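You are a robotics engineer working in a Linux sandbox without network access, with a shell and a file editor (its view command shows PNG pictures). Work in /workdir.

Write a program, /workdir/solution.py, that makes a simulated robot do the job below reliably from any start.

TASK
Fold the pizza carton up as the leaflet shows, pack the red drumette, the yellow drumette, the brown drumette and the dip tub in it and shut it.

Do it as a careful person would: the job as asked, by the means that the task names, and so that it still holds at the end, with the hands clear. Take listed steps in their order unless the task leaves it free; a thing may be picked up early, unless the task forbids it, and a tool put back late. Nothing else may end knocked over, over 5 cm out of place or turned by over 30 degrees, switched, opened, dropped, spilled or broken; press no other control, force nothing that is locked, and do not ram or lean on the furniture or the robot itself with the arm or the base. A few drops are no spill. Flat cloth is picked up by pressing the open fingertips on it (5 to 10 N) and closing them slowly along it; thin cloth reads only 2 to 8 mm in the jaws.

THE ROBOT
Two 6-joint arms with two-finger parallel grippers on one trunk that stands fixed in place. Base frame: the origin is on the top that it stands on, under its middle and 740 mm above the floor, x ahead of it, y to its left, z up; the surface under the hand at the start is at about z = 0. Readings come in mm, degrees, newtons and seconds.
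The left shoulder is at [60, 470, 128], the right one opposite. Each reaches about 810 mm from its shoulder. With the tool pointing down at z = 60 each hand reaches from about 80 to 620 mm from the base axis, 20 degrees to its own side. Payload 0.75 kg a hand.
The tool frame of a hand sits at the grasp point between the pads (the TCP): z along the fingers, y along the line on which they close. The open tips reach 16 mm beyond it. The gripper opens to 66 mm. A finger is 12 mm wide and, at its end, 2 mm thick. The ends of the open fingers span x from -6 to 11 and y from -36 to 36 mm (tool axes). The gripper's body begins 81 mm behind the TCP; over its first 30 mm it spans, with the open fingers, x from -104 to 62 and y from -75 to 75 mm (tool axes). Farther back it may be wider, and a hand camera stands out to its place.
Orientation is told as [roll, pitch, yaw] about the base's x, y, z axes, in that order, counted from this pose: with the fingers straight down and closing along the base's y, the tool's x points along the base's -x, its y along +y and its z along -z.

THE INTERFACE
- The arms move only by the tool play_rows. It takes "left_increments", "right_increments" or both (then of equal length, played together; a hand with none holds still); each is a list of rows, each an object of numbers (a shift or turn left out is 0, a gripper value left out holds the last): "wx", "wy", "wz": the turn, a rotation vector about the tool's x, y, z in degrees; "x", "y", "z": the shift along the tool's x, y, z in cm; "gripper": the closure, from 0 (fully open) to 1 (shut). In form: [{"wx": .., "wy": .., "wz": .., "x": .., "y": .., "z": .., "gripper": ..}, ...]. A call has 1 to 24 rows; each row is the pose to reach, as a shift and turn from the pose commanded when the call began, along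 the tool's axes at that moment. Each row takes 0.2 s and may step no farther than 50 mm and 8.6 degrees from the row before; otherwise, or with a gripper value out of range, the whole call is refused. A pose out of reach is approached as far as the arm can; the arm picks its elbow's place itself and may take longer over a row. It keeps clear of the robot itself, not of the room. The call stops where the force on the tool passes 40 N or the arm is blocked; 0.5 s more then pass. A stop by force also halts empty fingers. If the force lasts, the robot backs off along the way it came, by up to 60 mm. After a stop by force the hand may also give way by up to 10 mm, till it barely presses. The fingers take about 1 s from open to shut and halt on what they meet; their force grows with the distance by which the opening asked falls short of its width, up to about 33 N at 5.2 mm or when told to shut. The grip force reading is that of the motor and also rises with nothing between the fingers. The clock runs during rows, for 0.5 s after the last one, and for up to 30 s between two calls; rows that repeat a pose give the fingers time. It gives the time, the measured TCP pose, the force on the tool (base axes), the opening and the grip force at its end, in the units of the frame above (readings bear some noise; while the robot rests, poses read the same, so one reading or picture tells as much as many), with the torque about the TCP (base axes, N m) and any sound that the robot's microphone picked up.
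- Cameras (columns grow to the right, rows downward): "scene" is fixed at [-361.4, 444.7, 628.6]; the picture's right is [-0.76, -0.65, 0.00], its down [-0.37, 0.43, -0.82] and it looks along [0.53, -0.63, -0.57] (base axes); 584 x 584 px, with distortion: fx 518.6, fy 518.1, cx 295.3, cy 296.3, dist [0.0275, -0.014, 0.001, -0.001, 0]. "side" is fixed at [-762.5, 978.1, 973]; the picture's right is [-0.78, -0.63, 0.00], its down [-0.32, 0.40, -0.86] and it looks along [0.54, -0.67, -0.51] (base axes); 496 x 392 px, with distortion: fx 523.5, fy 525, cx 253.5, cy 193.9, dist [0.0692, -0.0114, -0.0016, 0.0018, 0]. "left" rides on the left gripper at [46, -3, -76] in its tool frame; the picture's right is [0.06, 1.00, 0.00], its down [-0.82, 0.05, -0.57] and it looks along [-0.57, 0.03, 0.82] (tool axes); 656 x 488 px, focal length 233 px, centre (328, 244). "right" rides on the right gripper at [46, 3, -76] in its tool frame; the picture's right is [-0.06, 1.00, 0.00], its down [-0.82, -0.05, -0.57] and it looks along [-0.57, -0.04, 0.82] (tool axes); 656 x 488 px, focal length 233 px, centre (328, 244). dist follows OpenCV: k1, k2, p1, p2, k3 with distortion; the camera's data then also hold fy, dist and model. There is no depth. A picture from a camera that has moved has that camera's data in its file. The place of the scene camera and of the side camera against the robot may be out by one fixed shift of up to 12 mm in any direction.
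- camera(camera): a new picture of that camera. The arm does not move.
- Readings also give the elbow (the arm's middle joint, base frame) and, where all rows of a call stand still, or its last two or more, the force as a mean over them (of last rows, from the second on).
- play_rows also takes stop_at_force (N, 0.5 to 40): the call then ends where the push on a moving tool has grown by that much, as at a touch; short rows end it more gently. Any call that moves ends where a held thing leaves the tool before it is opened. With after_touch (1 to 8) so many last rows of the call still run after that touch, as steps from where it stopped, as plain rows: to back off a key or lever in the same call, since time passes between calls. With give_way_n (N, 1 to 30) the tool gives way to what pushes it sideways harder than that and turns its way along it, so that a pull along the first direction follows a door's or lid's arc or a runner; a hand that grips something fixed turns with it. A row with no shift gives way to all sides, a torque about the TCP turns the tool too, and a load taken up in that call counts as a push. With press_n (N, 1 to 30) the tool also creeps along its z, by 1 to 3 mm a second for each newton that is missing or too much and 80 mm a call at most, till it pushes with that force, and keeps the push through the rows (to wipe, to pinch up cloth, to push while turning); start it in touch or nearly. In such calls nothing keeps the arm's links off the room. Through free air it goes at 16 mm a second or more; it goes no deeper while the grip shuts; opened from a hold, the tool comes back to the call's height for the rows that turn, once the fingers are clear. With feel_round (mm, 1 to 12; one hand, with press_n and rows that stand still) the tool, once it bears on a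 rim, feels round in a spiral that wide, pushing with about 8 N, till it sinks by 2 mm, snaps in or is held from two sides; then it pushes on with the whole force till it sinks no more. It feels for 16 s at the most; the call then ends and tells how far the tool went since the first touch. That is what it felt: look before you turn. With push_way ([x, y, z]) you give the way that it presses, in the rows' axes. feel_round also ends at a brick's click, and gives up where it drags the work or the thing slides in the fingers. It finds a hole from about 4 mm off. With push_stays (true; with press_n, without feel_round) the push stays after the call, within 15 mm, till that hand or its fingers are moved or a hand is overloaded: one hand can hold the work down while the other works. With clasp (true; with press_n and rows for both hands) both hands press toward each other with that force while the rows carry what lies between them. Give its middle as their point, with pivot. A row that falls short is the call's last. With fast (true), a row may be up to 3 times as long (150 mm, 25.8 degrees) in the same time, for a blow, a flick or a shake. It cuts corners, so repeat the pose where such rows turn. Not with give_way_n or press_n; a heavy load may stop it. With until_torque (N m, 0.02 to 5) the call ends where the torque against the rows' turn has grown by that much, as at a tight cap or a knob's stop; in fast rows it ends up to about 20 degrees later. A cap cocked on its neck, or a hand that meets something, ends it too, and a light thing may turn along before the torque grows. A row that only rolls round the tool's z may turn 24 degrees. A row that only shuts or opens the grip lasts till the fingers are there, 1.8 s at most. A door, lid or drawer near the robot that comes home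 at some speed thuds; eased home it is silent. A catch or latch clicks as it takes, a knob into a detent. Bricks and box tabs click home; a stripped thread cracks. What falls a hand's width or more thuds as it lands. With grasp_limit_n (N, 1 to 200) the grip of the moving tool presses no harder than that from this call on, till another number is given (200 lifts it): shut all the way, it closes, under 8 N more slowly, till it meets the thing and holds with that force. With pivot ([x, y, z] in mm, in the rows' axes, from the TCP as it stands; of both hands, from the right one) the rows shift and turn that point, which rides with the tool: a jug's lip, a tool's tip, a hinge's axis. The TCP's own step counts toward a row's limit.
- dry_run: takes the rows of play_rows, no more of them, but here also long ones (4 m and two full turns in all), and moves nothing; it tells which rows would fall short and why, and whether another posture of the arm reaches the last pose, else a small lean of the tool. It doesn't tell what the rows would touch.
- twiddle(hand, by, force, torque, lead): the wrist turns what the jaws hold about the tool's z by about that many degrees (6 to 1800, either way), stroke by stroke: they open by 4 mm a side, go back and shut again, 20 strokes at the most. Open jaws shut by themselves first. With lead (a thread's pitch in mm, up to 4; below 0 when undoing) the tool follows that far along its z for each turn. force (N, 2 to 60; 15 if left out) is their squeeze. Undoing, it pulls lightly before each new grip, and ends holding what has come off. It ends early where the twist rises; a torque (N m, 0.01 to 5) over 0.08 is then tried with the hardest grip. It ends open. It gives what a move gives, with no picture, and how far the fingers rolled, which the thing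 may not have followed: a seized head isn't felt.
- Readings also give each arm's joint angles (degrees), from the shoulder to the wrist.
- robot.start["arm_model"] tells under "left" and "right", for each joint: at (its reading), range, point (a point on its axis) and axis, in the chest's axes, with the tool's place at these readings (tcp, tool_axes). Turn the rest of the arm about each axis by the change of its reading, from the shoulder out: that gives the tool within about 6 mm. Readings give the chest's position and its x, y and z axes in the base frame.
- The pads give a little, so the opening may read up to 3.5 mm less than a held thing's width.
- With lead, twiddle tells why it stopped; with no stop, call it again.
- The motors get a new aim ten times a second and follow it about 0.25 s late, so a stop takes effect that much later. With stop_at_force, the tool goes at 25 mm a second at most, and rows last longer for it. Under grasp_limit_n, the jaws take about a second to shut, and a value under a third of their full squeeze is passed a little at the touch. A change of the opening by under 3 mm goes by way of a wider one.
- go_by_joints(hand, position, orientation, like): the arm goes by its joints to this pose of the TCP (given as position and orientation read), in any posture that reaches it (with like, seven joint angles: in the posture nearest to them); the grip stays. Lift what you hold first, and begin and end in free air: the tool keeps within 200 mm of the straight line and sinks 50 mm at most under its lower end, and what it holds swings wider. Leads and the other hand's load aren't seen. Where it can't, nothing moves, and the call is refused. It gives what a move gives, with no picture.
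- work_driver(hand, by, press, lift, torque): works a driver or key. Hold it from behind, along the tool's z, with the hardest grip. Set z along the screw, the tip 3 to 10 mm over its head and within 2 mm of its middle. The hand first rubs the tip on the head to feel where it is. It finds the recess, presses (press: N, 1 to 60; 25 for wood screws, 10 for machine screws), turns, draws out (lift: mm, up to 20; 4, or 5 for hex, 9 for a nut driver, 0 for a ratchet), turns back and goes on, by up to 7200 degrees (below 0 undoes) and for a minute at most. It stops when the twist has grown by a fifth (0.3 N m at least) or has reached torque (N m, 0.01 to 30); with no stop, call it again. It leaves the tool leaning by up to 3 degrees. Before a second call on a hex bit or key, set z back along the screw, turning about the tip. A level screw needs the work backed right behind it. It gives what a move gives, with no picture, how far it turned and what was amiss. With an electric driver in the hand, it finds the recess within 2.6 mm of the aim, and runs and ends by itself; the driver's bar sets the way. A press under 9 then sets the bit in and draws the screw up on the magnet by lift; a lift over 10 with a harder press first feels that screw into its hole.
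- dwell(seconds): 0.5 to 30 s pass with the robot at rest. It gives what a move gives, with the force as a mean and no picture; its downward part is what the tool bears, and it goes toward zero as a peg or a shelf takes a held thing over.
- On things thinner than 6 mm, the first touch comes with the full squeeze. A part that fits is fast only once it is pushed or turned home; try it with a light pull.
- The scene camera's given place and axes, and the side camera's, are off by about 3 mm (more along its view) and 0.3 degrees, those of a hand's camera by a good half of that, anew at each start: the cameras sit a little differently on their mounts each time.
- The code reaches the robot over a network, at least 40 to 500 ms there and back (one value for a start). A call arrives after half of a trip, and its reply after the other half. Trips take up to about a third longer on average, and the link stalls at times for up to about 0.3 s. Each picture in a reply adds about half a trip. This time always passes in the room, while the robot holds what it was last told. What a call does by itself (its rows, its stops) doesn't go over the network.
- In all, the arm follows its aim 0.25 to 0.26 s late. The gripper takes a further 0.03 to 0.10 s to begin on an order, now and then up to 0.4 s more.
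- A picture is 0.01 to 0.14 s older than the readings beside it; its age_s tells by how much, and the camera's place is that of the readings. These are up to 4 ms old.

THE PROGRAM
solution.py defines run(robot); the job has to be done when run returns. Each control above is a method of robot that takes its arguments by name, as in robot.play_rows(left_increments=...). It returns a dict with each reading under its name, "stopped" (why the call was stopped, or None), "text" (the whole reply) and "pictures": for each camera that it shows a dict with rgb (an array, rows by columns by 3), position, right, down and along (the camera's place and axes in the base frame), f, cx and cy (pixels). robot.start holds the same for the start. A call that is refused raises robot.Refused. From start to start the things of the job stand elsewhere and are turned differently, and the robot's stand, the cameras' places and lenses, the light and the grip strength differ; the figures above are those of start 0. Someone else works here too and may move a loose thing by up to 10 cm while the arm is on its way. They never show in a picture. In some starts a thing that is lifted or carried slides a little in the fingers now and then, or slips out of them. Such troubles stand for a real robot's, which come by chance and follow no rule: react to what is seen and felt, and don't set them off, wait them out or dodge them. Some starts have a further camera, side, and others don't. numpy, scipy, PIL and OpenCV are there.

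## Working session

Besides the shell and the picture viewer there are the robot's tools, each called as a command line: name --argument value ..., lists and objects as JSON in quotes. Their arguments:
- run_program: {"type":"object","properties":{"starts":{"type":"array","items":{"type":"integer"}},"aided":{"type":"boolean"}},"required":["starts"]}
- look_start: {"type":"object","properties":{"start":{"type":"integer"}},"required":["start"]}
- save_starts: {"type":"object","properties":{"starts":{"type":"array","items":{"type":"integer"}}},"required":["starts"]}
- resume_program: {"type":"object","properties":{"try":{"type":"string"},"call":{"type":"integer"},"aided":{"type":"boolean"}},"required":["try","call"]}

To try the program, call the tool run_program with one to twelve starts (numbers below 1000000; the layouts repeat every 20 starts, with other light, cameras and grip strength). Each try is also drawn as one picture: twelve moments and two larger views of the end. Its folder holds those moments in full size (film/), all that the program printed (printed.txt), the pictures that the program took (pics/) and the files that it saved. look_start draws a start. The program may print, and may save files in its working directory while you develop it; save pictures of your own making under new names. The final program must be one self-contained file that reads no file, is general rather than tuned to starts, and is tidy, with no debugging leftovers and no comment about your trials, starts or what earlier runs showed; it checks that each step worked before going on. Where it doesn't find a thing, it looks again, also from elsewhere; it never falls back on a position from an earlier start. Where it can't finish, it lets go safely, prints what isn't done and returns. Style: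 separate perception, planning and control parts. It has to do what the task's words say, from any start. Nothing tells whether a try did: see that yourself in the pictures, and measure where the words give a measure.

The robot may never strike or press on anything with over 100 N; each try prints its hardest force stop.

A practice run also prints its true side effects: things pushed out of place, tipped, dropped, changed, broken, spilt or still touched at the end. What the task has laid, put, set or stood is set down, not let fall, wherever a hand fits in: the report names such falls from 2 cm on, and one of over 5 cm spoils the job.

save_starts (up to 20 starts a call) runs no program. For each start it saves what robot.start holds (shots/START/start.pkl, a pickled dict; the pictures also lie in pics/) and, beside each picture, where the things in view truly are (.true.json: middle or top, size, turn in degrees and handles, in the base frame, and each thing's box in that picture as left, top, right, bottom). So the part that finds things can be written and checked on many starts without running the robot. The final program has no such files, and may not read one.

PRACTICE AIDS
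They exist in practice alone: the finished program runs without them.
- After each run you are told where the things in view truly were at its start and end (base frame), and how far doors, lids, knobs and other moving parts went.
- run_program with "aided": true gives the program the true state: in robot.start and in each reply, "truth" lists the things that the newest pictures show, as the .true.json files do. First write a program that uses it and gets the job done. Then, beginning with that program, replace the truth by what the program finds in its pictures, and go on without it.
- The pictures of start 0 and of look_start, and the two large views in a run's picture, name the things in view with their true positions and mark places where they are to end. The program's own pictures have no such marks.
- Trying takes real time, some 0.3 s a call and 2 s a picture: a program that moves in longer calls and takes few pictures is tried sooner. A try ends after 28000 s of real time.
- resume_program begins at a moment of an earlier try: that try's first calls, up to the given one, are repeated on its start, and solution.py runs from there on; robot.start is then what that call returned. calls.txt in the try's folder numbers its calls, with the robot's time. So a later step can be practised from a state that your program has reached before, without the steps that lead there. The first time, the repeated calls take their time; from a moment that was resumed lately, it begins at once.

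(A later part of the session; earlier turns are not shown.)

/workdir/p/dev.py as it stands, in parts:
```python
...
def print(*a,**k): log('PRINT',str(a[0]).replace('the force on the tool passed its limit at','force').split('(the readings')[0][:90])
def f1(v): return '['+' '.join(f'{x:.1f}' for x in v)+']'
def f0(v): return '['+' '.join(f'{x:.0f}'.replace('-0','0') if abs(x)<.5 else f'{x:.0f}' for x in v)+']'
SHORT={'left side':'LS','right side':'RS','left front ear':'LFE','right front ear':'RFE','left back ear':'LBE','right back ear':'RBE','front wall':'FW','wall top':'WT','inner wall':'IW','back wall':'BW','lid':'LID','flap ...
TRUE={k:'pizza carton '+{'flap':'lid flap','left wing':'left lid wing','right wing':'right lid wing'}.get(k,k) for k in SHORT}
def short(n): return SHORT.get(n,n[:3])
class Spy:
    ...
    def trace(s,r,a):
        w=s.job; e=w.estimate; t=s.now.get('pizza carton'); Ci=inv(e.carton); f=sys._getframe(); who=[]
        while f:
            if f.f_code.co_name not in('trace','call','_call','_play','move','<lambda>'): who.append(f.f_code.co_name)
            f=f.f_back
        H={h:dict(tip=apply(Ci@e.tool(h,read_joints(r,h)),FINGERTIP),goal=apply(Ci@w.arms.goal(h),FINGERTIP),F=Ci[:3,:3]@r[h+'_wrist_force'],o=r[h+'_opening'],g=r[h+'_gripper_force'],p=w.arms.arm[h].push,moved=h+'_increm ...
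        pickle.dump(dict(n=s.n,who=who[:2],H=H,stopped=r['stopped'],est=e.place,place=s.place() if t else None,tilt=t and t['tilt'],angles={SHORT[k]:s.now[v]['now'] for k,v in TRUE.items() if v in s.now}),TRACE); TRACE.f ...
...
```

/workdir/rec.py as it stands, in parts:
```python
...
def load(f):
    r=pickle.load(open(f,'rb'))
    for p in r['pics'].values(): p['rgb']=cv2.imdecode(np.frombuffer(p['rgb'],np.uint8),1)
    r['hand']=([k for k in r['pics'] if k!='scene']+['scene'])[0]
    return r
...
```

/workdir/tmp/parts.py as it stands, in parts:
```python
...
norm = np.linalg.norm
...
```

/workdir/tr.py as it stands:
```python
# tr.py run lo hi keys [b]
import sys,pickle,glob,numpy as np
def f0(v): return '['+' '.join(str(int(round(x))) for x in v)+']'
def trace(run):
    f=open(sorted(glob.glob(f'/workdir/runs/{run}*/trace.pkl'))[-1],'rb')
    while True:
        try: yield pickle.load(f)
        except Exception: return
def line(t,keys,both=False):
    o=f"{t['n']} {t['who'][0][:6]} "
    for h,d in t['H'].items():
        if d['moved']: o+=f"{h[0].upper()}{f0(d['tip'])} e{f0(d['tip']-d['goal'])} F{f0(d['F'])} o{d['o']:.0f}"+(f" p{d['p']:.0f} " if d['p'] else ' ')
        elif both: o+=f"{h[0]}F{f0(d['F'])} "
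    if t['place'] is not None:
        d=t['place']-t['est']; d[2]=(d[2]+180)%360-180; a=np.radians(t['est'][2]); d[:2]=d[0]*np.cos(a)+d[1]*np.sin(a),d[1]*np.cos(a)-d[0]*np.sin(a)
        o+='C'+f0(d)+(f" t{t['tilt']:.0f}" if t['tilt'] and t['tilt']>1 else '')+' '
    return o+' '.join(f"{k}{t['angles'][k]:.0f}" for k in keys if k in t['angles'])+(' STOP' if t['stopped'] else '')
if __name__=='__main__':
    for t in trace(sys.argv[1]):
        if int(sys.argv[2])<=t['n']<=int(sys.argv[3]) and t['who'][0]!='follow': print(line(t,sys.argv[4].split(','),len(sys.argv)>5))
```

```bash
cd /workdir && cat p/e_plan.py
```

```text
# ======================================================================================
# Planning: where the carton has to stand for each step, and which hand does what
# ======================================================================================

LEAST_EASE = 0.3
LATTICE = np.stack(np.meshgrid(np.arange(15.0, 481, 15), np.arange(-400.0, 331, 15), np.arange(0.0, 360, 5), indexing="ij"), -1)
PLACES = LATTICE.reshape(-1, 3)
HOPELESS = 3000.0


class Option(NamedTuple):
    """A way for one hand to do a step: its telling tool poses as a function of the carton's poses."""
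    hand: str
    tools: Callable
    how: object = None
    cost: float = 0.0
    gripper: np.ndarray = None  # the balls' middles in the carton's frame, if they are fixed in it


def fixed_to_carton(hand, tools, how=None, cost=0.0):
    tools = np.array(tools)
    return Option(hand, lambda cartons: cartons[..., None, :, :] @ tools, how, cost, apply(tools, GRIPPER_BALLS[:, :3]))


def leaning_home(hand, spots, yaw, lean, how=None, cost=0.0):
    """The fingers, 20 mm up from their tips, at points of the carton; the tool is turned and leans with respect to
    the way to its shoulder."""
    def tools(cartons):
        points = apply(cartons, spots)
        way = SHOULDER[hand] - points.mean(-2)
        heading = atan2(way[..., 1], way[..., 0])
        rot = pointing(heading + 180 + yaw, lean, heading)[..., None, :, :]
        return pose(points - rot @ (FINGERTIP - 20 * Z), rot)
    return Option(hand, tools, how, cost + lean)


class Need:
    """What a step needs: room for the carton's points, one of the options and, if there are helpers, one that fits
    with it. If they are in step, the two hands take their poses together, one by one."""

    def __init__(self, points, options, helpers=None, fits=lambda option, helper: True, in_step=False):
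        def crowding(option, helper):
            if option.hand == helper.hand or not fits(option, helper):
                return np.inf
            if option.gripper is None or helper.gripper is None:
                return 0.0
            radii = GRIPPER_BALLS[:, 3]
            return self.price(ball_gap((option.gripper, radii), (helper.gripper, radii), in_step) / AT_EASE["apart"])

        self.points, self.options, self.helpers, self.in_step = points, options, helpers, in_step
        self.crowding = np.array([[crowding(option, helper) for helper in helpers] if helpers else [0.0] for option in options])

    @staticmethod
    def price(ease):
        return np.where(ease >= LEAST_EASE, 250 * (1 - np.minimum(ease, 1)), np.inf)


class Stage(NamedTuple):
    """A part of the job: what it needs, as a function of the panels' angles, and the angles that it leaves."""
    name: str
    need: Callable
    leaves: dict


class Plan(NamedTuple):
    way: np.ndarray  # the carton's places, from where it is to where the step is done
    option: Option
    helper: Option
    ease: float


def distances_from(place):
    return norm(np.c_[PLACES[:, :2] - place[:2], 3 * wrap(PLACES[:, 2] - place[2])], axis=1)


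def place_number(place):
    return int(distances_from(place).argmin())


def shape_after(stages):
    return {**dict.fromkeys(PANELS, 0.0), **{panel: angle for stage in stages for panel, angle in stage.leaves.items()}}


def handles(angles):
    """The walls by which the carton can be gripped. Without one it can be slid, but not turned."""
    return [name for name in SIDES if angles[name] > 55]


def option_balls(carton, hand, tools):
    return arm_balls(hand, tools(carton), joints_for(hand, tools(carton)))


class Planner:
    """Looks ahead over all stages, in a lattice of places. Things that can be put aside don't count there: the tub,
    and the dish as long as the carton is being folded, if that is asked for."""

    def __init__(self, room, groups, without_dish=False):
        self.room, self.groups, self.without_dish = room, groups, without_dish
        number = np.arange(len(PLACES)).reshape(LATTICE.shape[:3])
        self.links = np.hstack([[number[:-1].ravel(), number[1:].ravel()], [number[:, :-1].ravel(), number[:, 1:].ravel()],
                                [number.ravel(), np.roll(number, 1, 2).ravel()]])
        self.forget()

    def forget(self):
        self._outlooks, self._prices = {}, {}

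    def _absent(self, done):
        return (TUB, "dish") if self.without_dish and not shape_after(done)["back wall"] else (TUB,)

    def _prices_at(self, need, places, but):
        """(numbers of the places that might do, ease and price of each option and each helper there)."""
        def rate(options):
            cartons = flat_pose(places[usable])
            ease = np.array([self.room.ease(option.hand, option.tools(cartons), but) for option in options])
            return ease, np.array([[option.cost] for option in options]) + need.price(ease)

        usable = np.arange(len(places))
        ease, price = rate(need.options)
        usable = np.nonzero(np.isfinite(price).any(0))[0]
        alone = np.ones((1, len(usable))), np.zeros((1, len(usable)))
        return usable, ease[:, usable], price[:, usable], *(rate(need.helpers) if need.helpers else alone)

    def best(self, need, places, costs, but=()):
        """(cost, place's number, option, helper, ease) of the cheapest way to meet a need at one of these places."""
        found = (np.inf,)
        if not need.options or need.helpers == []:
            return found
        usable, ease, price, helper_ease, helper_price = self._prices_at(need, places, but)
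        room = self.room.carton_gap(places[usable], need.points, but) / AT_EASE["gap"]
        prices = price[:, None] + helper_price + need.price(room) + costs[usable]
        hopes = prices + need.crowding[..., None]
        for n in np.argsort(hopes.min((0, 1))):
            balls = functools.cache(functools.partial(option_balls, flat_pose(places[usable[n]])))
            for i, j in sorted(map(tuple, np.argwhere(hopes[..., n] < found[0])), key=lambda pair: hopes[(*pair, n)])[:40]:
                if hopes[i, j, n] < found[0]:
                    option, helper = need.options[i], need.helpers[j] if need.helpers else None
                    apart = ball_gap(balls(*option[:2]), balls(*helper[:2]), need.in_step) / AT_EASE["apart"] if helper else 1
                    if prices[i, j, n] + need.price(apart) < found[0]:
                        found = (prices[i, j, n] + need.price(apart), usable[n], option, helper,
                                 min(ease[i, n], helper_ease[j, n], room[n], apart))
        return found

    def _spread(self, costs, gaps, turning, least=6):
        """For each place, the least sum of a place's cost and the way from there; and the place before it on that way."""
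        toll = np.where(gaps >= least, 4.5 * (1 + np.clip(20.0 - gaps, 0, 30) / 5), np.inf)[self.links].max(0)
        toll[-len(PLACES):] += 0 if turning else np.inf
        free, sources = np.isfinite(toll), np.nonzero(np.isfinite(costs))[0]
        ends = np.hstack([self.links[:, free], [np.full(len(sources), len(PLACES)), sources]])
        graph = sparse.coo_matrix((np.r_[toll[free], costs[sources] + 1], tuple(ends)), (len(PLACES) + 1,) * 2)
        sums, before = csgraph.dijkstra(graph, directed=False, indices=len(PLACES), return_predecessors=True)
        return sums[:-1].astype(np.float32), before[:-1]

    def _stage_costs(self, stage, done):
        """For each place, the cost of doing a stage there, and all the rest. The arms are tried at a sample of places."""
        need, absent = stage.need(shape_after(done)), self._absent(done)
        room = need.price(self.room.lattice_gaps(LATTICE, need.points, absent) / AT_EASE["gap"])
        prices = self._prices.setdefault(stage.name, np.full(len(PLACES), np.nan, np.float32))
        some = np.nonzero(np.isfinite(room) & np.isnan(prices) & (PLACES @ [1, 2, 3] // 15 % 3 == 0))[0]
        prices[some] = np.inf
        for batch in np.array_split(some, len(some) // 1000 + 1) if need.options and need.helpers != [] else []:
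            usable, _, price, _, helper_price = self._prices_at(need, PLACES[batch], absent)
            prices[batch[usable]] = (price[:, None] + helper_price + need.crowding[..., None]).min((0, 1))
        return np.fmin(room + prices, HOPELESS) + self.outlook([*done, stage])

    def pending(self, done):
        """The stages that may come next."""
        names = {stage.name for stage in done}
        return next(filter(None, ([stage for stage in group if stage.name not in names] for group in self.groups)), [])

    def _choices(self, done):
        key = frozenset(stage.name for stage in done)
        if key not in self._outlooks:
            shape = shape_after(done)
            gaps = self.room.lattice_gaps(LATTICE, carton_points(shape), self._absent(done))
            self._outlooks[key] = [(stage, *self._spread(self._stage_costs(stage, done), gaps, handles(shape))) for stage in self.pending(done)]
        return self._outlooks[key]

    def outlook(self, done):
        """For each place, the cost of the rest of the job from there."""
        return np.min([costs for _, costs, _ in self._choices(done)] or [np.zeros(len(PLACES))], 0)

    def next_stage(self, done, place):
        """The stage that is best done next, and the lattice's way to where it is done."""
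        way = [place_number(place)]
        stage, _, before = min(self._choices(done), key=lambda choice: choice[1][way[0]])
        while before[way[-1]] < len(PLACES):
            way.append(before[way[-1]])
        return stage, PLACES[way]

    def cost(self, done, place):
        return self.outlook(done)[place_number(place)]

    def swept(self, done, place, count=99):
        """Points (x, y) over which the carton is expected to pass in the next stages."""
        done, points = list(done), [apply(flat_pose(place), carton_points(shape_after(done)))]
        while self.pending(done) and len(points) <= count:
            stage, way = self.next_stage(done, place)
            points.append(apply(flat_pose(way[::-1][::2]), carton_points(shape_after(done))).reshape(-1, 3))
            done, place = [*done, stage], way[-1]
        return np.vstack(points)[:, :2]

    def plan(self, need, place, angles, outlook, but=()):
        """Where and how a step is best done, in view of what comes after it; None if nowhere."""
        here, turning = place_number(place), handles(angles)
        places = PLACES if turning else PLACES * [1, 1, 0] + place * Z
        near = distances_from(PLACES[here]) < 16
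        gaps = self.room.lattice_gaps(LATTICE, carton_points(angles), but)
        ways, before = self._spread(np.where(np.arange(len(PLACES)) == here, 0, np.inf), gaps, turning, min(6, gaps[here] - 2))
        costs = ways + outlook + 110
        found = self.best(need, place[None], outlook[near].min(keepdims=True), but)
        found = found[0], None, *found[2:]
        order = np.nonzero((costs < found[0]) & (self.room.lattice_gaps(LATTICE, need.points, but) >= LEAST_EASE * AT_EASE["gap"]))[0]
        order = order[np.argsort(costs[order])]
        for batch in np.array_split(order, len(order) // 500 + 1):
            if not len(batch) or found[0] < costs[batch[0]] + 60:
                break
            better = self.best(need, places[batch], costs[batch], but)
            if better[0] < found[0]:
                found = better[0], batch[better[1]], *better[2:]
        if found[0] == np.inf:
            return None
        numbers = [] if found[1] is None else [found[1]]
        while numbers and before[numbers[0]] not in (here, len(PLACES)):
            numbers.insert(0, before[numbers[0]])
        way = np.vstack([place, places[numbers]])
        way[:, 2] = np.unwrap(way[:, 2], period=360)
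        return Plan(way, *found[2:])

    def leg(self, way, points, holds):
        """The longest straight move along a way that one of the holds can make: (places, hold), or None."""
        least = min(8.0, self.room.carton_gap(way, points).min() - 3)
        for end in way[:0:-1]:
            places = np.linspace(way[0], end, int(norm((end - way[0]) * [1, 1, 3]) / 12) + 2)
            if self.room.carton_gap(places, points).min() >= least:
                apt = [hold for hold in holds if hold.how != "rest" or abs(end[2] - way[0, 2]) < 3]
                eases = [self.room.ease(hold.hand, hold.tools(flat_pose(places)).reshape(1, -1, 4, 4))[0] for hold in apt]
                prices = Need.price(np.array(eases)) + [hold.cost for hold in apt]
                if prices.min(initial=np.inf) < np.inf:
                    return places, apt[prices.argmin()]
        return None

    def plan_here(self, need, place):
        found = self.best(need, place[None], np.zeros(1))
        return Plan(place[None], *found[2:]) if found[0] < np.inf else None
```

```bash
cd /workdir && cat p/l_eyes.py; sed -n '/^def match_quality/,$p' p/c_u_carton.py; grep -n "^def \|^class " p/c_u_carton.py; grep -n "GRIPPER_BALLS =" -A6 p/b_model.py
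```

```text
# ======================================================================================
# Perception: keeping track of everything
# ======================================================================================


class Eyes:
    """Takes the pictures, and keeps the estimate, the things' poses and the room up to date."""

    def __init__(self, robot, estimate, room):
        self.robot, self.estimate, self.room = robot, estimate, room
        self.rng = np.random.default_rng(0)
        self.views = [View(name, picture, estimate) for name, picture in robot.start["pictures"].items()]
        self.things, self.packed = {}, {}  # poses in the room, and in the carton's frame
        self.before, self.handled = estimate.x.copy(), False  # the state at the last look; was the carton touched since?
        self.unsure = set()  # panels that were moved and haven't been seen well since
        self.shapes = []  # the rival outcomes of the last move, if it has several
        self.locked = False  # the tabs hold the front and the sides square

    def look(self, *cameras):
        self.views = [View(name, self.robot.camera(camera=name)["pictures"][name], self.estimate) for name in cameras]
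        return self.views

    def _note(self, name, found):
        if name == "dish" and found[:3, 0] @ self.things.get(name, found)[:3, 0] < 0:
            found = found @ pose(rot=turn(Z, 180))  # it looks the same both ways
        self.things[name] = found
        x, y, _ = apply(inv(self.estimate.carton), found[:3, 3])
        self.packed.pop(name, None)
        if abs(x) < 80 and abs(y) < 76 and found[2, 2] > 0.9 and self.locked:
            self.packed[name] = inv(self.estimate.carton) @ found
        elif name in SOLIDS:
            self.room.set(name, SOLIDS[name](found))

    def is_tub_down(self):
        return self.things[TUB][2, 2] < 0.9

    def contents(self):
        """Points of the things in the carton, in its frame."""
        return np.vstack([np.empty((0, 3)), *(apply(at, part) for name, at in self.packed.items() for part, _ in SHAPES[name])])

    def find(self, name, views, in_passing=False):
        """Tells if a thing is found in these pictures."""
        if name == "leaflet":
            found, share, area = fit_thing(views, name, leaflet_places())
            found = found if share > 0.7 and area > 300 else None
        else:
            near = [name, *DRUMETTES] if name == "dish" else [name]
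            found = sight_thing(views, name, [self.things[other][:3, 3] for other in near if other in self.things], in_passing)
        if found is not None:
            self._note(name, found)
        return found is not None

    def spot(self, hand, name, *others):
        """Has a close look at a thing, and at others that may be near it."""
        views = self.look(hand)
        for other in others:
            self.find(other, views)
        if not self.find(name, views):
            raise Trouble(f"the {name} isn't where it was")

    def find_blank(self, views):
        """Tells if the flat blank is found in these pictures."""
        estimate, fits = self.estimate, []
        for view in views:
            for place in blank_places(view, 8 if view.name == "scene" else 3):
                x, cov = estimate.x.copy(), estimate.cov.copy()
                x[estimate.PLACE] = place
                cov[estimate.PLACE, estimate.PLACE] += np.diag([18, 18, 3]) ** 2
                fits.append(align([view], x, cov, self.rng) + (view,))
        x, cov, _, view = max(fits, key=lambda fit: fit[2])
        found = match_quality([view], x) > 0.8
        if found:
            estimate.x, estimate.cov, self.before = x, cov, x.copy()
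        return found

    def expect(self, place, mm, degrees, angles=None, otherwise=()):
        """Takes in what a move should have done to the carton, how far that may be out, and how else it may have ended."""
        estimate = self.estimate
        self.handled, self.shapes = True, [angles, *otherwise] if otherwise else []
        estimate.x[estimate.PLACE] += np.r_[place[:2] - estimate.place[:2], wrap(place[2] - estimate.place[2])]
        estimate.doubt(estimate.PLACE, [mm, mm, degrees])
        for panel, angle in (angles or {}).items():
            self._assume(panel, angle)
            self.unsure.add(panel)

    def _assume(self, panel, angle):
        stopped = panel == "back wall" and angle > 80  # by the sides' ends
        self.estimate.reset(panel, min(angle, 89) if stopped else angle, 2.5 if stopped else 8)

    def _allow_for_creep(self, hands):
        """The arms' errors change with their posture, and folded card creeps, unless the front locks it."""
        estimate, angles = self.estimate, self.estimate.angles(self.before)
        creep = 2.5 if self.handled else 1.0
        estimate.doubt(estimate.PLACE, [1.5, 1.5, 0.5])
        estimate.doubt(estimate.ANGLES, [0.3 if angle < 4 else 1.0 if panel in FRONT[1:] else creep for panel, angle in angles.items()])
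        for panel in ("back wall", "lid") if angles["back wall"] < 4 and "back wall" not in self.unsure else ():
            estimate.reset(panel, 0, 0.2)
        for panel in LOCKED if self.locked else ():
            estimate.reset(panel, 90, 1.5)
            self.unsure.discard(panel)
        for first in (12 * HANDS.index(hand) for hand in hands):
            estimate.doubt(slice(first, first + 12), [0.06] * 6 + [0] * 3 + [0.2] * 3)

    def _fit(self, views):
        fits = []
        for shape in self.shapes or [{}]:
            for panel, angle in shape.items():
                self._assume(panel, angle)
            fits.append(fit_carton(views, self.estimate, self.unsure, self.before, self.rng))
        return max(fits, key=lambda fit: fit[0])

    def _seek(self, views):
        """Looks for the carton between where it was and where it should be, and all around."""
        estimate = self.estimate
        expected = estimate.x.copy(), estimate.cov.copy()
        guesses = list(np.linspace(self.before, estimate.x, 5))
        for shift in itertools.product((-100, -50, 0, 50, 100), (-100, -50, 0, 50, 100), (-20, 0, 20)):
            guesses.append(estimate.x.copy())
            guesses[-1][estimate.PLACE] += shift
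        estimate.doubt(estimate.PLACE, [22, 22, 8])
        fits = [align(views, guess, estimate.cov, self.rng, reaches=(30,)) for guess in guesses]
        estimate.x[estimate.PLACE] = max(fits, key=lambda fit: fit[2])[0][estimate.PLACE]
        fit = self._fit(views)
        estimate.x, estimate.cov = expected
        return fit

    def _fit_afresh(self, views, hands):
        """A fit that doesn't trust what was learnt about these arms."""
        estimate = self.estimate
        learnt = estimate.x.copy(), estimate.cov.copy()
        for hand in hands:
            estimate.forget_arm(hand)
        estimate.doubt(estimate.PLACE, [3, 3, 0.7])
        fit = self._fit(views)
        estimate.x, estimate.cov = learnt
        return fit

    def check(self, *hands):
        """Has a look at the carton with these hands' cameras, and from afar if it was handled or seems to have moved."""
        estimate = self.estimate
        views = self.look(*hands, "scene") if self.handled or not hands else self.look(*hands)
        self._allow_for_creep(hands)
        best = self._fit(views)
        if not is_convincing(views, best[1]) and views[-1].name != "scene":
            self.views = views = views + self.look("scene")
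            best = self._fit(views)
        if not is_convincing(views, best[1]):
            best = max(best, self._seek(views), key=lambda fit: fit[0])
        if not is_convincing(views, best[1]):
            fresh = self._fit_afresh(views, hands)
            best = fresh if fresh[0] > best[0] + 0.15 and is_convincing(views, fresh[1]) else best
        if best[0] < 0.6:
            raise Trouble("the carton isn't seen")
        _, estimate.x, estimate.cov = best
        self.before, self.handled = estimate.x.copy(), False
        self.unsure = {panel for panel in self.unsure if estimate.spread(panel) > 4}
def match_quality(views, x, credit=0):
    """The mean evidence of the carton's lines; with few lines it is low, unless they get some credit."""
    evidence, count = support(views, x).sum(1)
    return (evidence + credit) / (count + 8)


def is_convincing(views, x):
    """The carton's parallel lines also match when it is taken to lie a panel's width aside, but not in every picture."""
    return match_quality(views, x) > 1.0 and all(match_quality([view], x, 12) > 1.14 for view in views)


def fit_carton(views, estimate, moved, before, rng):
    """Aligns the carton: (quality, state, covariance). Where a panel's lines aren't borne out, other angles are
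    tried for it, also with the other moved panels as they were before."""
    def in_doubt(panel):
        evidence, count = support(views, best)[:, list(PANELS).index(panel)]
        return evidence < 1.1 * max(count, 3) if panel in moved else count > 3 and evidence < 0.2 * count

    def worth(fit):
        return fit[2] - np.minimum(np.abs(fit[0] - estimate.x)[estimate.ANGLES] / 5, 6).sum()

    x, cov, score = align(views, estimate.x, estimate.cov, rng)
    best, slots = x, [estimate.slot(panel) for panel in moved]
    for panel in filter(in_doubt, estimate.CREASES) if match_quality(views, x) > 0.1 else []:
        slot = estimate.slot(panel)
        near, bases = 2 * cov, np.array([best, best])
        near[[*slots, slot], [*slots, slot]] += 16
        bases[1, slots] = before[slots]
        guesses = np.repeat(bases[:1 + (np.delete(np.abs(bases[1] - best), slot).max() > 15)], 12, 0)
        guesses[:, slot] = np.resize([best[slot], *np.linspace(3, 133 if panel.endswith("ear") else 88, 11)], len(guesses))
        best = max((align(views, guess, near, rng, reaches=(20,)) for guess in guesses), key=worth)[0]
    changed = estimate.ANGLES.start + np.nonzero(np.abs(best - x)[estimate.ANGLES] > 5)[0]
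    if len(changed):
        prior, spread = estimate.x.copy(), estimate.cov.copy()
        prior[changed] = best[changed]
        spread[changed, changed] += 16
        x, cov, _ = max((x, cov, score), align(views, prior, spread, rng), key=worth)
    return match_quality(views, x), x, cov
25:def _panel_map():
36:def panel_at(points):
41:def _marks():
68:def panels_in_view(view, x):
74:def carry(frames, points):
78:class Lines:
150:def best_match(slopes, offsets, evidence, noise, start, rng, count=240):
182:def align(views, prior, cov, rng, wanted=True, reaches=(44, 6)):
206:def support(views, x):
216:def match_quality(views, x, credit=0):
222:def is_convincing(views, x):
227:def fit_carton(views, estimate, moved, before, rng):
18:GRIPPER_BALLS = np.array([
19-    [3, -34, 8, 8], [3, 34, 8, 8], [0, -40, -32, 22], [0, 40, -32, 22],
20-    [-20, -64, -86, 14], [-20, 64, -86, 14], [16, -64, -86, 14], [16, 64, -86, 14],
21-    [0, -36, -75, 28], [0, 36, -75, 28], [52, 0, -82, 14], [-82, 0, -120, 34], [-8, 0, -120, 40],
22-    [0, 0, -160, 38], [0, 0, -200, 38]], float)
23-
24-
```

```bash
cd /workdir && python3 tr.py 102_start135 426 520 BW,LID,FL 2>&1 | cut -c1-150 | grep -v -E "follow|reach" | head -60; sed -n '/def land/,/def drag/p' p/m_arms.py; free -m
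```

```text
429 land R[-46 323 3] e[-1 0 1] F[1 0 3] o45 p5 C[1 1 1] BW-0 LID0 FL0
430 land R[-46 324 3] e[-1 1 1] F[0 -1 2] o45 p9 C[1 1 1] BW-0 LID0 FL0
431 land R[-46 324 3] e[-1 1 1] F[0 0 3] o45 p13 C[1 1 1] BW-0 LID0 FL0
432 land R[-46 324 3] e[-1 1 2] F[0 0 2] o45 p15 C[1 1 1] BW-0 LID0 FL0
433 land R[-45 324 3] e[0 1 3] F[0 0 3] o45 p15 C[1 1 1] BW-0 LID0 FL0
434 land R[-45 324 3] e[0 1 4] F[0 1 2] o45 p15 C[1 1 1] BW-0 LID0 FL0
435 land R[-45 325 3] e[0 2 5] F[0 1 1] o45 p15 C[1 1 1] BW-0 LID0 FL0
436 land R[-45 325 3] e[0 2 6] F[0 0 2] o45 p15 C[1 1 1] BW-0 LID0 FL0
437 land R[-45 325 2] e[0 2 6] F[0 -2 2] o45 p15 C[1 1 1] BW-0 LID0 FL0
438 land R[-45 325 2] e[0 2 7] F[-1 0 2] o45 p15 C[1 1 1] BW-0 LID0 FL0
439 land R[-45 325 2] e[0 2 8] F[0 -1 5] o45 p15 C[1 1 1] BW-0 LID0 FL0
440 free_h R[-47 323 34] e[-2 -2 15] F[0 0 -3] o57 C[1 1 1] BW-0 LID0 FL0
441 rise R[-47 322 88] e[-2 -3 14] F[-1 -1 -3] o57 C[1 1 1] BW-0 LID0 FL0
447 take_h L[93 0 25] e[2 0 -1] F[2 -3 4] o2 C[1 0 0] BW0
448 slide L[84 -24 26] e[-1 1 0] F[-1 6 -2] o2 C[0 17 -25] BW-0
449 let_go L[83 -27 76] e[-1 -2 -1] F[1 0 -3] o25 C[0 17 -25] BW-0
455 land R[-2 321 13] e[-2 -2 11] F[0 0 2] o45 p5 C[-3 1 0] BW-0 LID0 FL0
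456 land R[-3 321 11] e[-3 -1 9] F[0 0 3] o45 p9 C[-3 1 0] BW-0 LID0 FL0
457 land R[-5 322 10] e[-5 0 8] F[1 0 2] o45 p13 C[-3 1 0] BW-0 LID0 FL0
458 land R[-6 322 9] e[-6 -1 8] F[1 0 2] o45 p15 C[-3 1 0] BW-0 LID0 FL0
459 land R[-6 322 8] e[-6 -1 8] F[0 1 3] o45 p15 C[-3 1 0] BW-0 LID0 FL0
460 land R[-6 322 7] e[-6 0 8] F[0 0 3] o45 p15 C[-3 1 0] BW-0 LID0 FL0
461 land R[-6 322 6] e[-6 -1 8] F[1 0 2] o45 p15 C[-3 1 0] BW-0 LID0 FL0
462 land R[-6 322 4] e[-6 -1 7] F[0 0 2] o45 p15 C[-3 1 0] BW-0 LID0 FL0
463 land R[-6 322 4] e[-6 -1 8] F[1 0 2] o45 p15 C[-3 1 0] BW-0 LID0 FL0
464 land R[-6 322 3] e[-6 -1 8] F[-1 0 2] o45 p15 C[-3 1 0] BW-0 LID0 FL0
465 land R[-6 322 3] e[-6 0 9] F[1 -1 2] o45 p15 C[-3 1 0] BW-0 LID0 FL0
466 free_h R[0 322 33] e[0 -3 14] F[-1 0 -3] o57 C[-3 1 0] BW-0 LID0 FL0
467 rise R[0 322 87] e[0 -3 13] F[1 0 -2] o57 C[-3 1 0] BW-0 LID0 FL0
473 land R[-2 320 14] e[-2 -3 12] F[0 1 2] o45 p5 C[-1 1 0] BW-0 LID0 FL0
474 land R[-4 321 12] e[-4 -2 10] F[0 0 2] o45 p9 C[-1 1 0] BW-0 LID0 FL0
475 land R[-5 322 10] e[-5 -1 8] F[1 0 2] o45 p13 C[-1 1 0] BW-0 LID0 FL0
476 land R[-6 322 7] e[-6 -1 6] F[-1 1 1] o45 p15 C[-1 1 0] BW-0 LID0 FL0
477 land R[-7 322 7] e[-7 0 7] F[-1 0 2] o45 p15 C[-1 1 0] BW-0 LID0 FL0
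478 land R[-7 322 6] e[-7 0 7] F[0 -1 2] o45 p15 C[-1 1 0] BW-0 LID0 FL0
479 land R[-7 322 5] e[-7 0 7] F[1 0 3] o45 p15 C[-1 1 0] BW-0 LID0 FL0
480 land R[-6 323 4] e[-6 0 8] F[0 -1 2] o45 p15 C[-1 1 0] BW-0 LID0 FL0
481 land R[-6 322 3] e[-6 0 7] F[0 0 2] o45 p15 C[-1 1 0] BW-0 LID0 FL0
482 land R[-7 322 3] e[-7 0 8] F[0 -1 3] o45 p15 C[-1 1 0] BW-0 LID0 FL0
483 land R[-7 322 2] e[-7 0 8] F[-2 1 8] o45 p15 C[-1 1 0] BW-0 LID0 FL0
484 _meet_ R[-3 307 13] e[-3 -3 11] F[1 0 -3] o45 p6 C[-1 -1 0] BW-0 LID0 FL0
485 _meet_ R[-8 311 9] e[-8 1 7] F[-3 2 0] o45 p18 C[-1 -1 0] BW-0 LID0 FL0
486 bear R[-10 311 7] e[-10 1 5] F[0 0 1] o45 p27 C[-1 -1 0] BW-0 LID0 FL0
487 bear R[-14 314 4] e[-14 4 2] F[1 0 2] o45 p36 C[-1 -1 0] BW-0 LID0 FL0
488 bear R[-14 314 3] e[-14 4 1] F[1 -3 12] o44 p45 C[-1 -1 0] BW-0 LID0 FL-0
489 bear R[-14 314 3] e[-14 4 1] F[2 -4 25] o44 p53 C[-1 -1 0] BW-0 LID0 FL-0
490 _meet_ R[-14 314 3] e[-14 4 1] F[3 -4 17] o44 p53 C[-1 -1 0] BW-0 LID0 FL-0
491 bear R[-14 314 3] e[-14 5 1] F[3 -4 18] o44 p59 C[-1 -1 0] BW-0 LID0 FL-0
492 bear R[-14 315 3] e[-14 5 1] F[3 -5 23] o44 p64 C[-1 -1 0] BW-0 LID0 FL-0
493 bear R[-14 315 3] e[-14 5 1] F[4 -4 24] o44 p65 C[-1 0 0] BW-0 LID0 FL-0
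494 _meet_ R[-15 315 3] e[-15 5 0] F[4 -4 22] o44 p65 C[-1 0 0] BW-0 LID-0 FL-0
495 bear R[-15 315 3] e[-15 5 0] F[3 -6 24] o44 p68 C[-1 0 0] BW-0 LID-0 FL-0
496 _meet_ R[-15 315 3] e[-15 5 0] F[3 -4 25] o44 p68 C[-1 0 0] BW-0 LID-0 FL-0
497 _roll_ R[-17 313 3] e[-17 5 0] F[3 -5 22] o34 p68 C[-2 2 0] BW-0 LID-0 FL0
498 _roll_ R[-18 308 4] e[-18 8 -2] F[-1 -3 20] o14 p71 C[-3 7 0] BW-0 LID-0 FL0
499 _roll_ R[-1 324 85] e[-1 -2 10] F[1 0 -2] o66 C[-4 13 -1] BW-0 LID0 FL0
504 land R[-2 320 12] e[-2 -3 10] F[1 0 2] o46 p5 C[-2 1 -1] BW-0 LID0 FL0
505 land R[-3 321 11] e[-3 -2 10] F[0 0 2] o46 p9 C[-2 1 -1] BW-0 LID0 FL0
506 land R[-5 322 10] e[-5 -1 8] F[1 0 2] o46 p13 C[-2 1 -1] BW-0 LID0 FL0
507 land R[-6 322 9] e[-6 -1 8] F[0 -1 2] o46 p15 C[-2 1 -1] BW-0 LID0 FL0
    def land(self, hand, steps, level):
        """Ends these steps with a light touch on a surface at this height, and learns the arm's error from it."""
        for push in (5.0, 9.0, 13.0) + (15.0,) * 8:
            self.move({hand: steps + [Step(push=push), Step()]})
            if self.reading(hand, "wrist_force")[2] > 5.5:
                return self.estimate.touch(hand, self.joints(hand), self.fingertip(hand), level)
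            steps = [Step(shifted(self.goal(hand), -Z))] * (push > 9)
        raise Trouble(f"the {hand} hand finds nothing to rest on")

    def push_for(self, hand, force):
        """The push to ask for next, so that the hand comes to press with this force."""
        return max(0.0, self.arm[hand].push + np.clip(0.6 * (force - self.reading(hand, "wrist_force")[2]), -9, 9))

    def bear(self, hand, force):
        """Presses down where the hand rests, with about this force."""
        for _ in range(6):
            if abs(self.reading(hand, "wrist_force")[2] - force) < 3:
                return
            self.move({hand: [Step(push=self.push_for(hand, force)), Step()]})

    def drag(self, hand, tools, force):
               total        used        free      shared  buff/cache   available
Mem:            3984         385        3544          13         305        3598
Swap:              0           0           0
```

```bash
cd /workdir && sed -n '1,/def land/p' p/m_arms.py; python3 tr.py 102_start135 400 429 RW 2>&1 | cut -c1-150 | tail -14
```

```text
# ======================================================================================
# Control: the arms
# ======================================================================================


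def rows_between(a, b, speed, spin):
    """How many rows it takes from one pose to another."""
    way = max(norm(b[:3, 3] - a[:3, 3]) / speed, norm(rotvec(a[:3, :3].T @ b[:3, :3])) / spin)
    return max(1, int(np.ceil(way - 1e-6)))


class Arm:
    """What an arm was last told."""

    def __init__(self, hand, reply):
        self.told = read_tool(reply, hand)
        self.q = read_joints(reply, hand)
        self.way = np.zeros(6)
        self.opening = FULL_OPENING
        self.push = 0.0
        self.bearing = 0.0  # the finger that carries the push: -1, 1, or 0 for both
        self.anchored = False


class Arms:
    """Moves the tools along true poses: allows for the arms' errors, their sag, friction and give."""

    def __init__(self, robot, estimate):
        self.robot, self.estimate, self.reply = robot, estimate, robot.start
        self.arm = {hand: Arm(hand, robot.start) for hand in HANDS}
        self.clicks = 0

    def reading(self, hand, what):
        return self.reply[f"{hand}_{what}"]

    def joints(self, hand):
        return read_joints(self.reply, hand)

    def tool(self, hand):
        return self.estimate.tool(hand, self.joints(hand))

    def goal(self, hand):
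        return self.estimate.tool(hand, self.arm[hand].q)

    def _halt(self, hands, why):
        """A move has ended early: from now on the arms count from where they are."""
        for hand in hands:
            arm = self.arm[hand]
            arm.told, arm.q, arm.push, arm.anchored = read_tool(self.reply, hand), self.joints(hand), 0.0, False
            arm.opening = max(self.reading(hand, "opening"), 0.1)
        raise Trouble(why)

    def _call(self, control, hands, **arguments):
        try:
            self.reply = getattr(self.robot, control)(**arguments)
        except self.robot.Refused as refusal:
            self._halt(hands, str(refusal))

    def _command(self, hand, tool):
        """Rows count from the pose last commanded; a move by joints makes that pose a known one."""
        angles = Rotation.from_matrix(tool[:3, :3] @ TOOL_DOWN).as_euler("xyz", degrees=True)
        self._call("go_by_joints", [hand], hand=hand, position=tool[:3, 3].tolist(), orientation=angles.tolist(),
                   like=np.insert(self.arm[hand].q, 2, 0.0).tolist())

    def anchor(self, hand):
        arm = self.arm[hand]
        arm.way = np.zeros(6)
        arm.told = tool_pose(hand, arm.q + joint_lag(hand, arm.q, arm.way))
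        self._command(hand, arm.told)
        arm.anchored = True

    def _samples(self, hand, steps):
        """(tool pose, opening, push) for each row."""
        arm, rows = self.arm[hand], []
        last = (self.goal(hand), arm.opening, arm.push)
        for step in steps:
            goal = tuple(old if new is None else new for old, new in zip(last, step))
            count = max(rows_between(last[0], goal[0], step.speed, step.spin),
                        int(np.ceil(max((goal[2] - last[2]) / 6, (last[2] - goal[2]) / 12))))
            for share in np.arange(1, count + 1) / count:
                opening = last[1] + (goal[1] - last[1]) * share if last[1] > 0 and goal[1] > 0 else goal[1]
                rows.append((blend(last[0], goal[0], share), opening, last[2] + (goal[2] - last[2]) * share))
            last = goal
        return rows

    def _aims(self, hand, samples):
        """(pose to command, opening) for each row, from what the arm was last told on."""
        arm = self.arm[hand]
        aims = [(arm.told, arm.opening)]
        for tool, opening, push in samples:
            q = self.estimate.joints(hand, tool)
            arm.way = np.clip(arm.way + (q - arm.q) / 0.15, -1, 1)
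            width = opening if opening > 0 else self.reading(hand, "opening")
            give = joint_spring(hand, q, -push * Z, FINGERTIP + arm.bearing * width / 2 * Y)
            arm.told = tool_pose(hand, q + joint_lag(hand, q, arm.way) + give)
            arm.q, arm.opening, arm.push = q, opening, push
            aims.append((arm.told, opening))
        return aims

    @staticmethod
    def _rows(aims):
        rows = []
        for (_, before), (tool, opening) in zip(aims, aims[1:]):
            change = inv(aims[0][0]) @ tool
            row = dict(zip(("wx", "wy", "wz", "x", "y", "z"), np.r_[rotvec(change[:3, :3]), change[:3, 3] / 10].tolist()))
            if abs(opening - before) > 1e-6:
                row["gripper"] = float(np.clip(1 - opening / FULL_OPENING, 0, 1))
            rows.append(row)
        return rows

    def move(self, paths, carrying=False, **options):
        """Plays {hand: steps} together."""
        samples = {hand: self._samples(hand, steps) for hand, steps in paths.items()}
        count = max(map(len, samples.values()))
        for hand, rows in samples.items():
            rows += rows[-1:] * (count - len(rows))
            if joint_margin(self.estimate.joints(hand, np.array([row[0] for row in rows]))).min() < min(0.5, joint_margin(self.arm[hand].q) - 1):
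                raise Trouble(f"the {hand} hand can't reach")
        aims = {hand: self._aims(hand, rows) for hand, rows in samples.items()}
        for i in range(count, 0, -1):
            parts = max(rows_between(rows[i - 1][0], rows[i][0], 48, 8.3) for rows in aims.values())
            for rows in aims.values():
                rows[i:i] = [(blend(rows[i - 1][0], rows[i][0], k / parts), rows[i][1]) for k in range(1, parts)]
        self._play(aims, carrying, options)

    def _play(self, aims, carrying, options):
        done, count = 0, len(next(iter(aims.values()))) - 1
        while done < count:
            rows = {f"{hand}_increments": self._rows(aims[hand][done:done + 25]) for hand in aims}
            self._call("play_rows", aims, **rows, **options)
            self.clicks += (self.reply.get("heard") or "").count("click")
            stopped = self.reply["stopped"]
            for hand in aims:
                self.arm[hand].anchored &= not any("out of reach" in key for key in self.reply)
            if not stopped:
                done += 24
            elif "left the tool" in stopped and not carrying:  # only card that came off the fingers
                done += int(re.search(r"row (\d+)", stopped).group(1))
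                for hand in aims:
                    self._command(hand, aims[hand][done][0])
            else:
                self._halt(aims, stopped)

    def fingertip(self, hand):
        """The tip that carries the push, in the tool's frame."""
        return FINGERTIP + self.arm[hand].bearing * self.reading(hand, "opening") / 2 * Y

    def land(self, hand, steps, level):
408 _fold_ R[76 231 13] e[1 -1 3] F[4 5 10] o4 C[-12 1 -1] t3 RW131
409 _fold_ R[89 233 87] e[0 1 0] F[-1 0 -3] o26 C[-8 6 -1] RW69
414 land R[79 231 5] e[-1 -1 0] F[1 -2 11] o66 p5 C[-1 3 0] RW69
415 bear R[79 231 5] e[-1 -1 0] F[3 -4 15] o65 p11 C[-1 3 0] RW69
416 bear R[79 231 5] e[-1 -1 0] F[-1 -4 23] o66 p16 C[-1 3 0] RW69
417 _press R[76 233 11] e[-1 1 0] F[0 -5 8] o62 p17 C[0 3 0] RW69
418 _press R[71 234 15] e[1 2 0] F[1 -2 25] o52 p26 C[1 4 0] RW90
419 _press R[65 235 16] e[1 3 0] F[1 0 19] o43 p27 C[1 4 0] RW110
420 _press R[60 235 14] e[1 3 0] F[1 2 24] o32 p31 C[1 4 0] RW127
421 _press R[58 235 11] e[2 3 0] F[1 3 25] o23 p32 C[1 4 0] RW143
422 _press R[56 235 8] e[3 3 0] F[1 -5 18] o16 p33 C[1 4 0] RW157
423 _press R[53 237 6] e[5 5 -1] F[1 5 29] o27 p33 C[-2 7 1] RW172
424 _press R[65 233 91] e[1 1 1] F[0 0 -3] o60 C[-3 5 2] RW96
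429 land R[-46 323 3] e[-1 0 1] F[1 0 3] o45 p5 C[1 1 1] RW96
```

```bash
cd /workdir && sed -n '/def drag/,$p' p/m_arms.py; cat ed.py; python3 - <<'E'
import pickle,glob,numpy as np
for d in sorted(glob.glob('runs/102_*')):
    f=open(d+'/trace.pkl','rb'); es=[]
    while True:
        try: r=pickle.load(f)
        except EOFError: break
        if r['who'][0]=='follow':
            for h,x in r['H'].items():
                if x['moved']: es.append((r['n'],np.linalg.norm(x['tip']-x['goal'])))
    e=np.array([b for a,b in es]); print(d,np.percentile(e,[50,75,90]).round(1),[(a,round(b)) for a,b in es if 5<b<30][:14])
E
```

```text
    def drag(self, hand, tools, force):
        """Keeps pressing with about this force while the hand goes through these poses."""
        for some in np.array_split(tools, len(tools) // 3 + 1):
            self.move({hand: [Step(tool, push=self.push_for(hand, force), speed=14, spin=4) for tool in some]})

    def follow(self, hand, route, opening=None, carrying=False):
        """Goes through free air through these joint angles."""
        if not self.arm[hand].anchored:
            self.anchor(hand)
        steps, last = [], self.arm[hand].q
        for q in route:
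            for count in itertools.count(1):
                tools = [self.estimate.tool(hand, between) for between in np.linspace(last, q, count + 1)]
                if all(rows_between(a, b, 38, 7.2) == 1 for a, b in zip(tools, tools[1:])):
                    break
            steps += [Step(tool, opening, speed=45, spin=8) for tool in tools[1:]]
            last = q
        self.move({hand: steps}, carrying)
        if norm((self.tool(hand) - self.goal(hand))[:3, 3]) > 14:
            self.anchor(hand)

def sub(f,a,b,n=1):
    s=open('/workdir/p/'+f).read(); assert s.count(a)>=1,(f,a); open('/workdir/p/'+f,'w').write(s.replace(a,b,n))
def between(f,a,b,new):
    s=open('/workdir/p/'+f).read(); i=s.index(a); j=s.index(b,i) if b else len(s); open('/workdir/p/'+f,'w').write(s[:i]+new+s[j:])
runs/102_start120 [ 2.5  3.9 56.6] [(187, 14), (206, 18), (214, 25), (240, 16), (282, 17), (510, 5), (549, 27)]
runs/102_start121 [ 1.9  2.7 11. ] [(160, 15), (174, 11), (188, 8), (206, 11), (274, 8), (585, 24)]
runs/102_start124 [ 2.   3.3 54.8] [(105, 21), (175, 22), (193, 12), (201, 18), (225, 15), (237, 10), (466, 11), (615, 12), (656, 14)]
runs/102_start128 [2.  3.  8.5] [(219, 24), (224, 5), (260, 12), (561, 11), (594, 13)]
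runs/102_start131 [2.3 3.3 6.8] [(175, 19), (214, 27), (228, 16), (283, 7), (288, 6), (449, 7), (529, 11), (561, 6), (584, 24)]
runs/102_start134 [1.6 2.2 4.7] [(99, 17), (136, 23), (212, 7), (230, 17), (264, 6), (314, 16), (613, 10)]
runs/102_start135 [ 2.5  4.3 25.1] [(31, 23), (91, 5), (184, 24), (444, 11), (453, 12), (470, 14), (471, 14), (502, 13), (520, 8), (529, 13), (546, 14), (563, 15), (573, 26), (622, 23)]
runs/102_start136 [2.1 3.3 5.2] [(242, 9), (247, 6), (256, 18), (466, 17)]
runs/102_start138 [ 2.4  3.4 60. ] [(233, 5), (264, 7), (268, 26), (357, 11), (365, 20), (417, 12), (484, 27), (547, 5)]
runs/102_start139 [  1.9   3.5 216.6] [(63, 28), (189, 21), (203, 11), (217, 7), (222, 10), (271, 8), (282, 24), (318, 23), (636, 8), (729, 5), (822, 5)]
```

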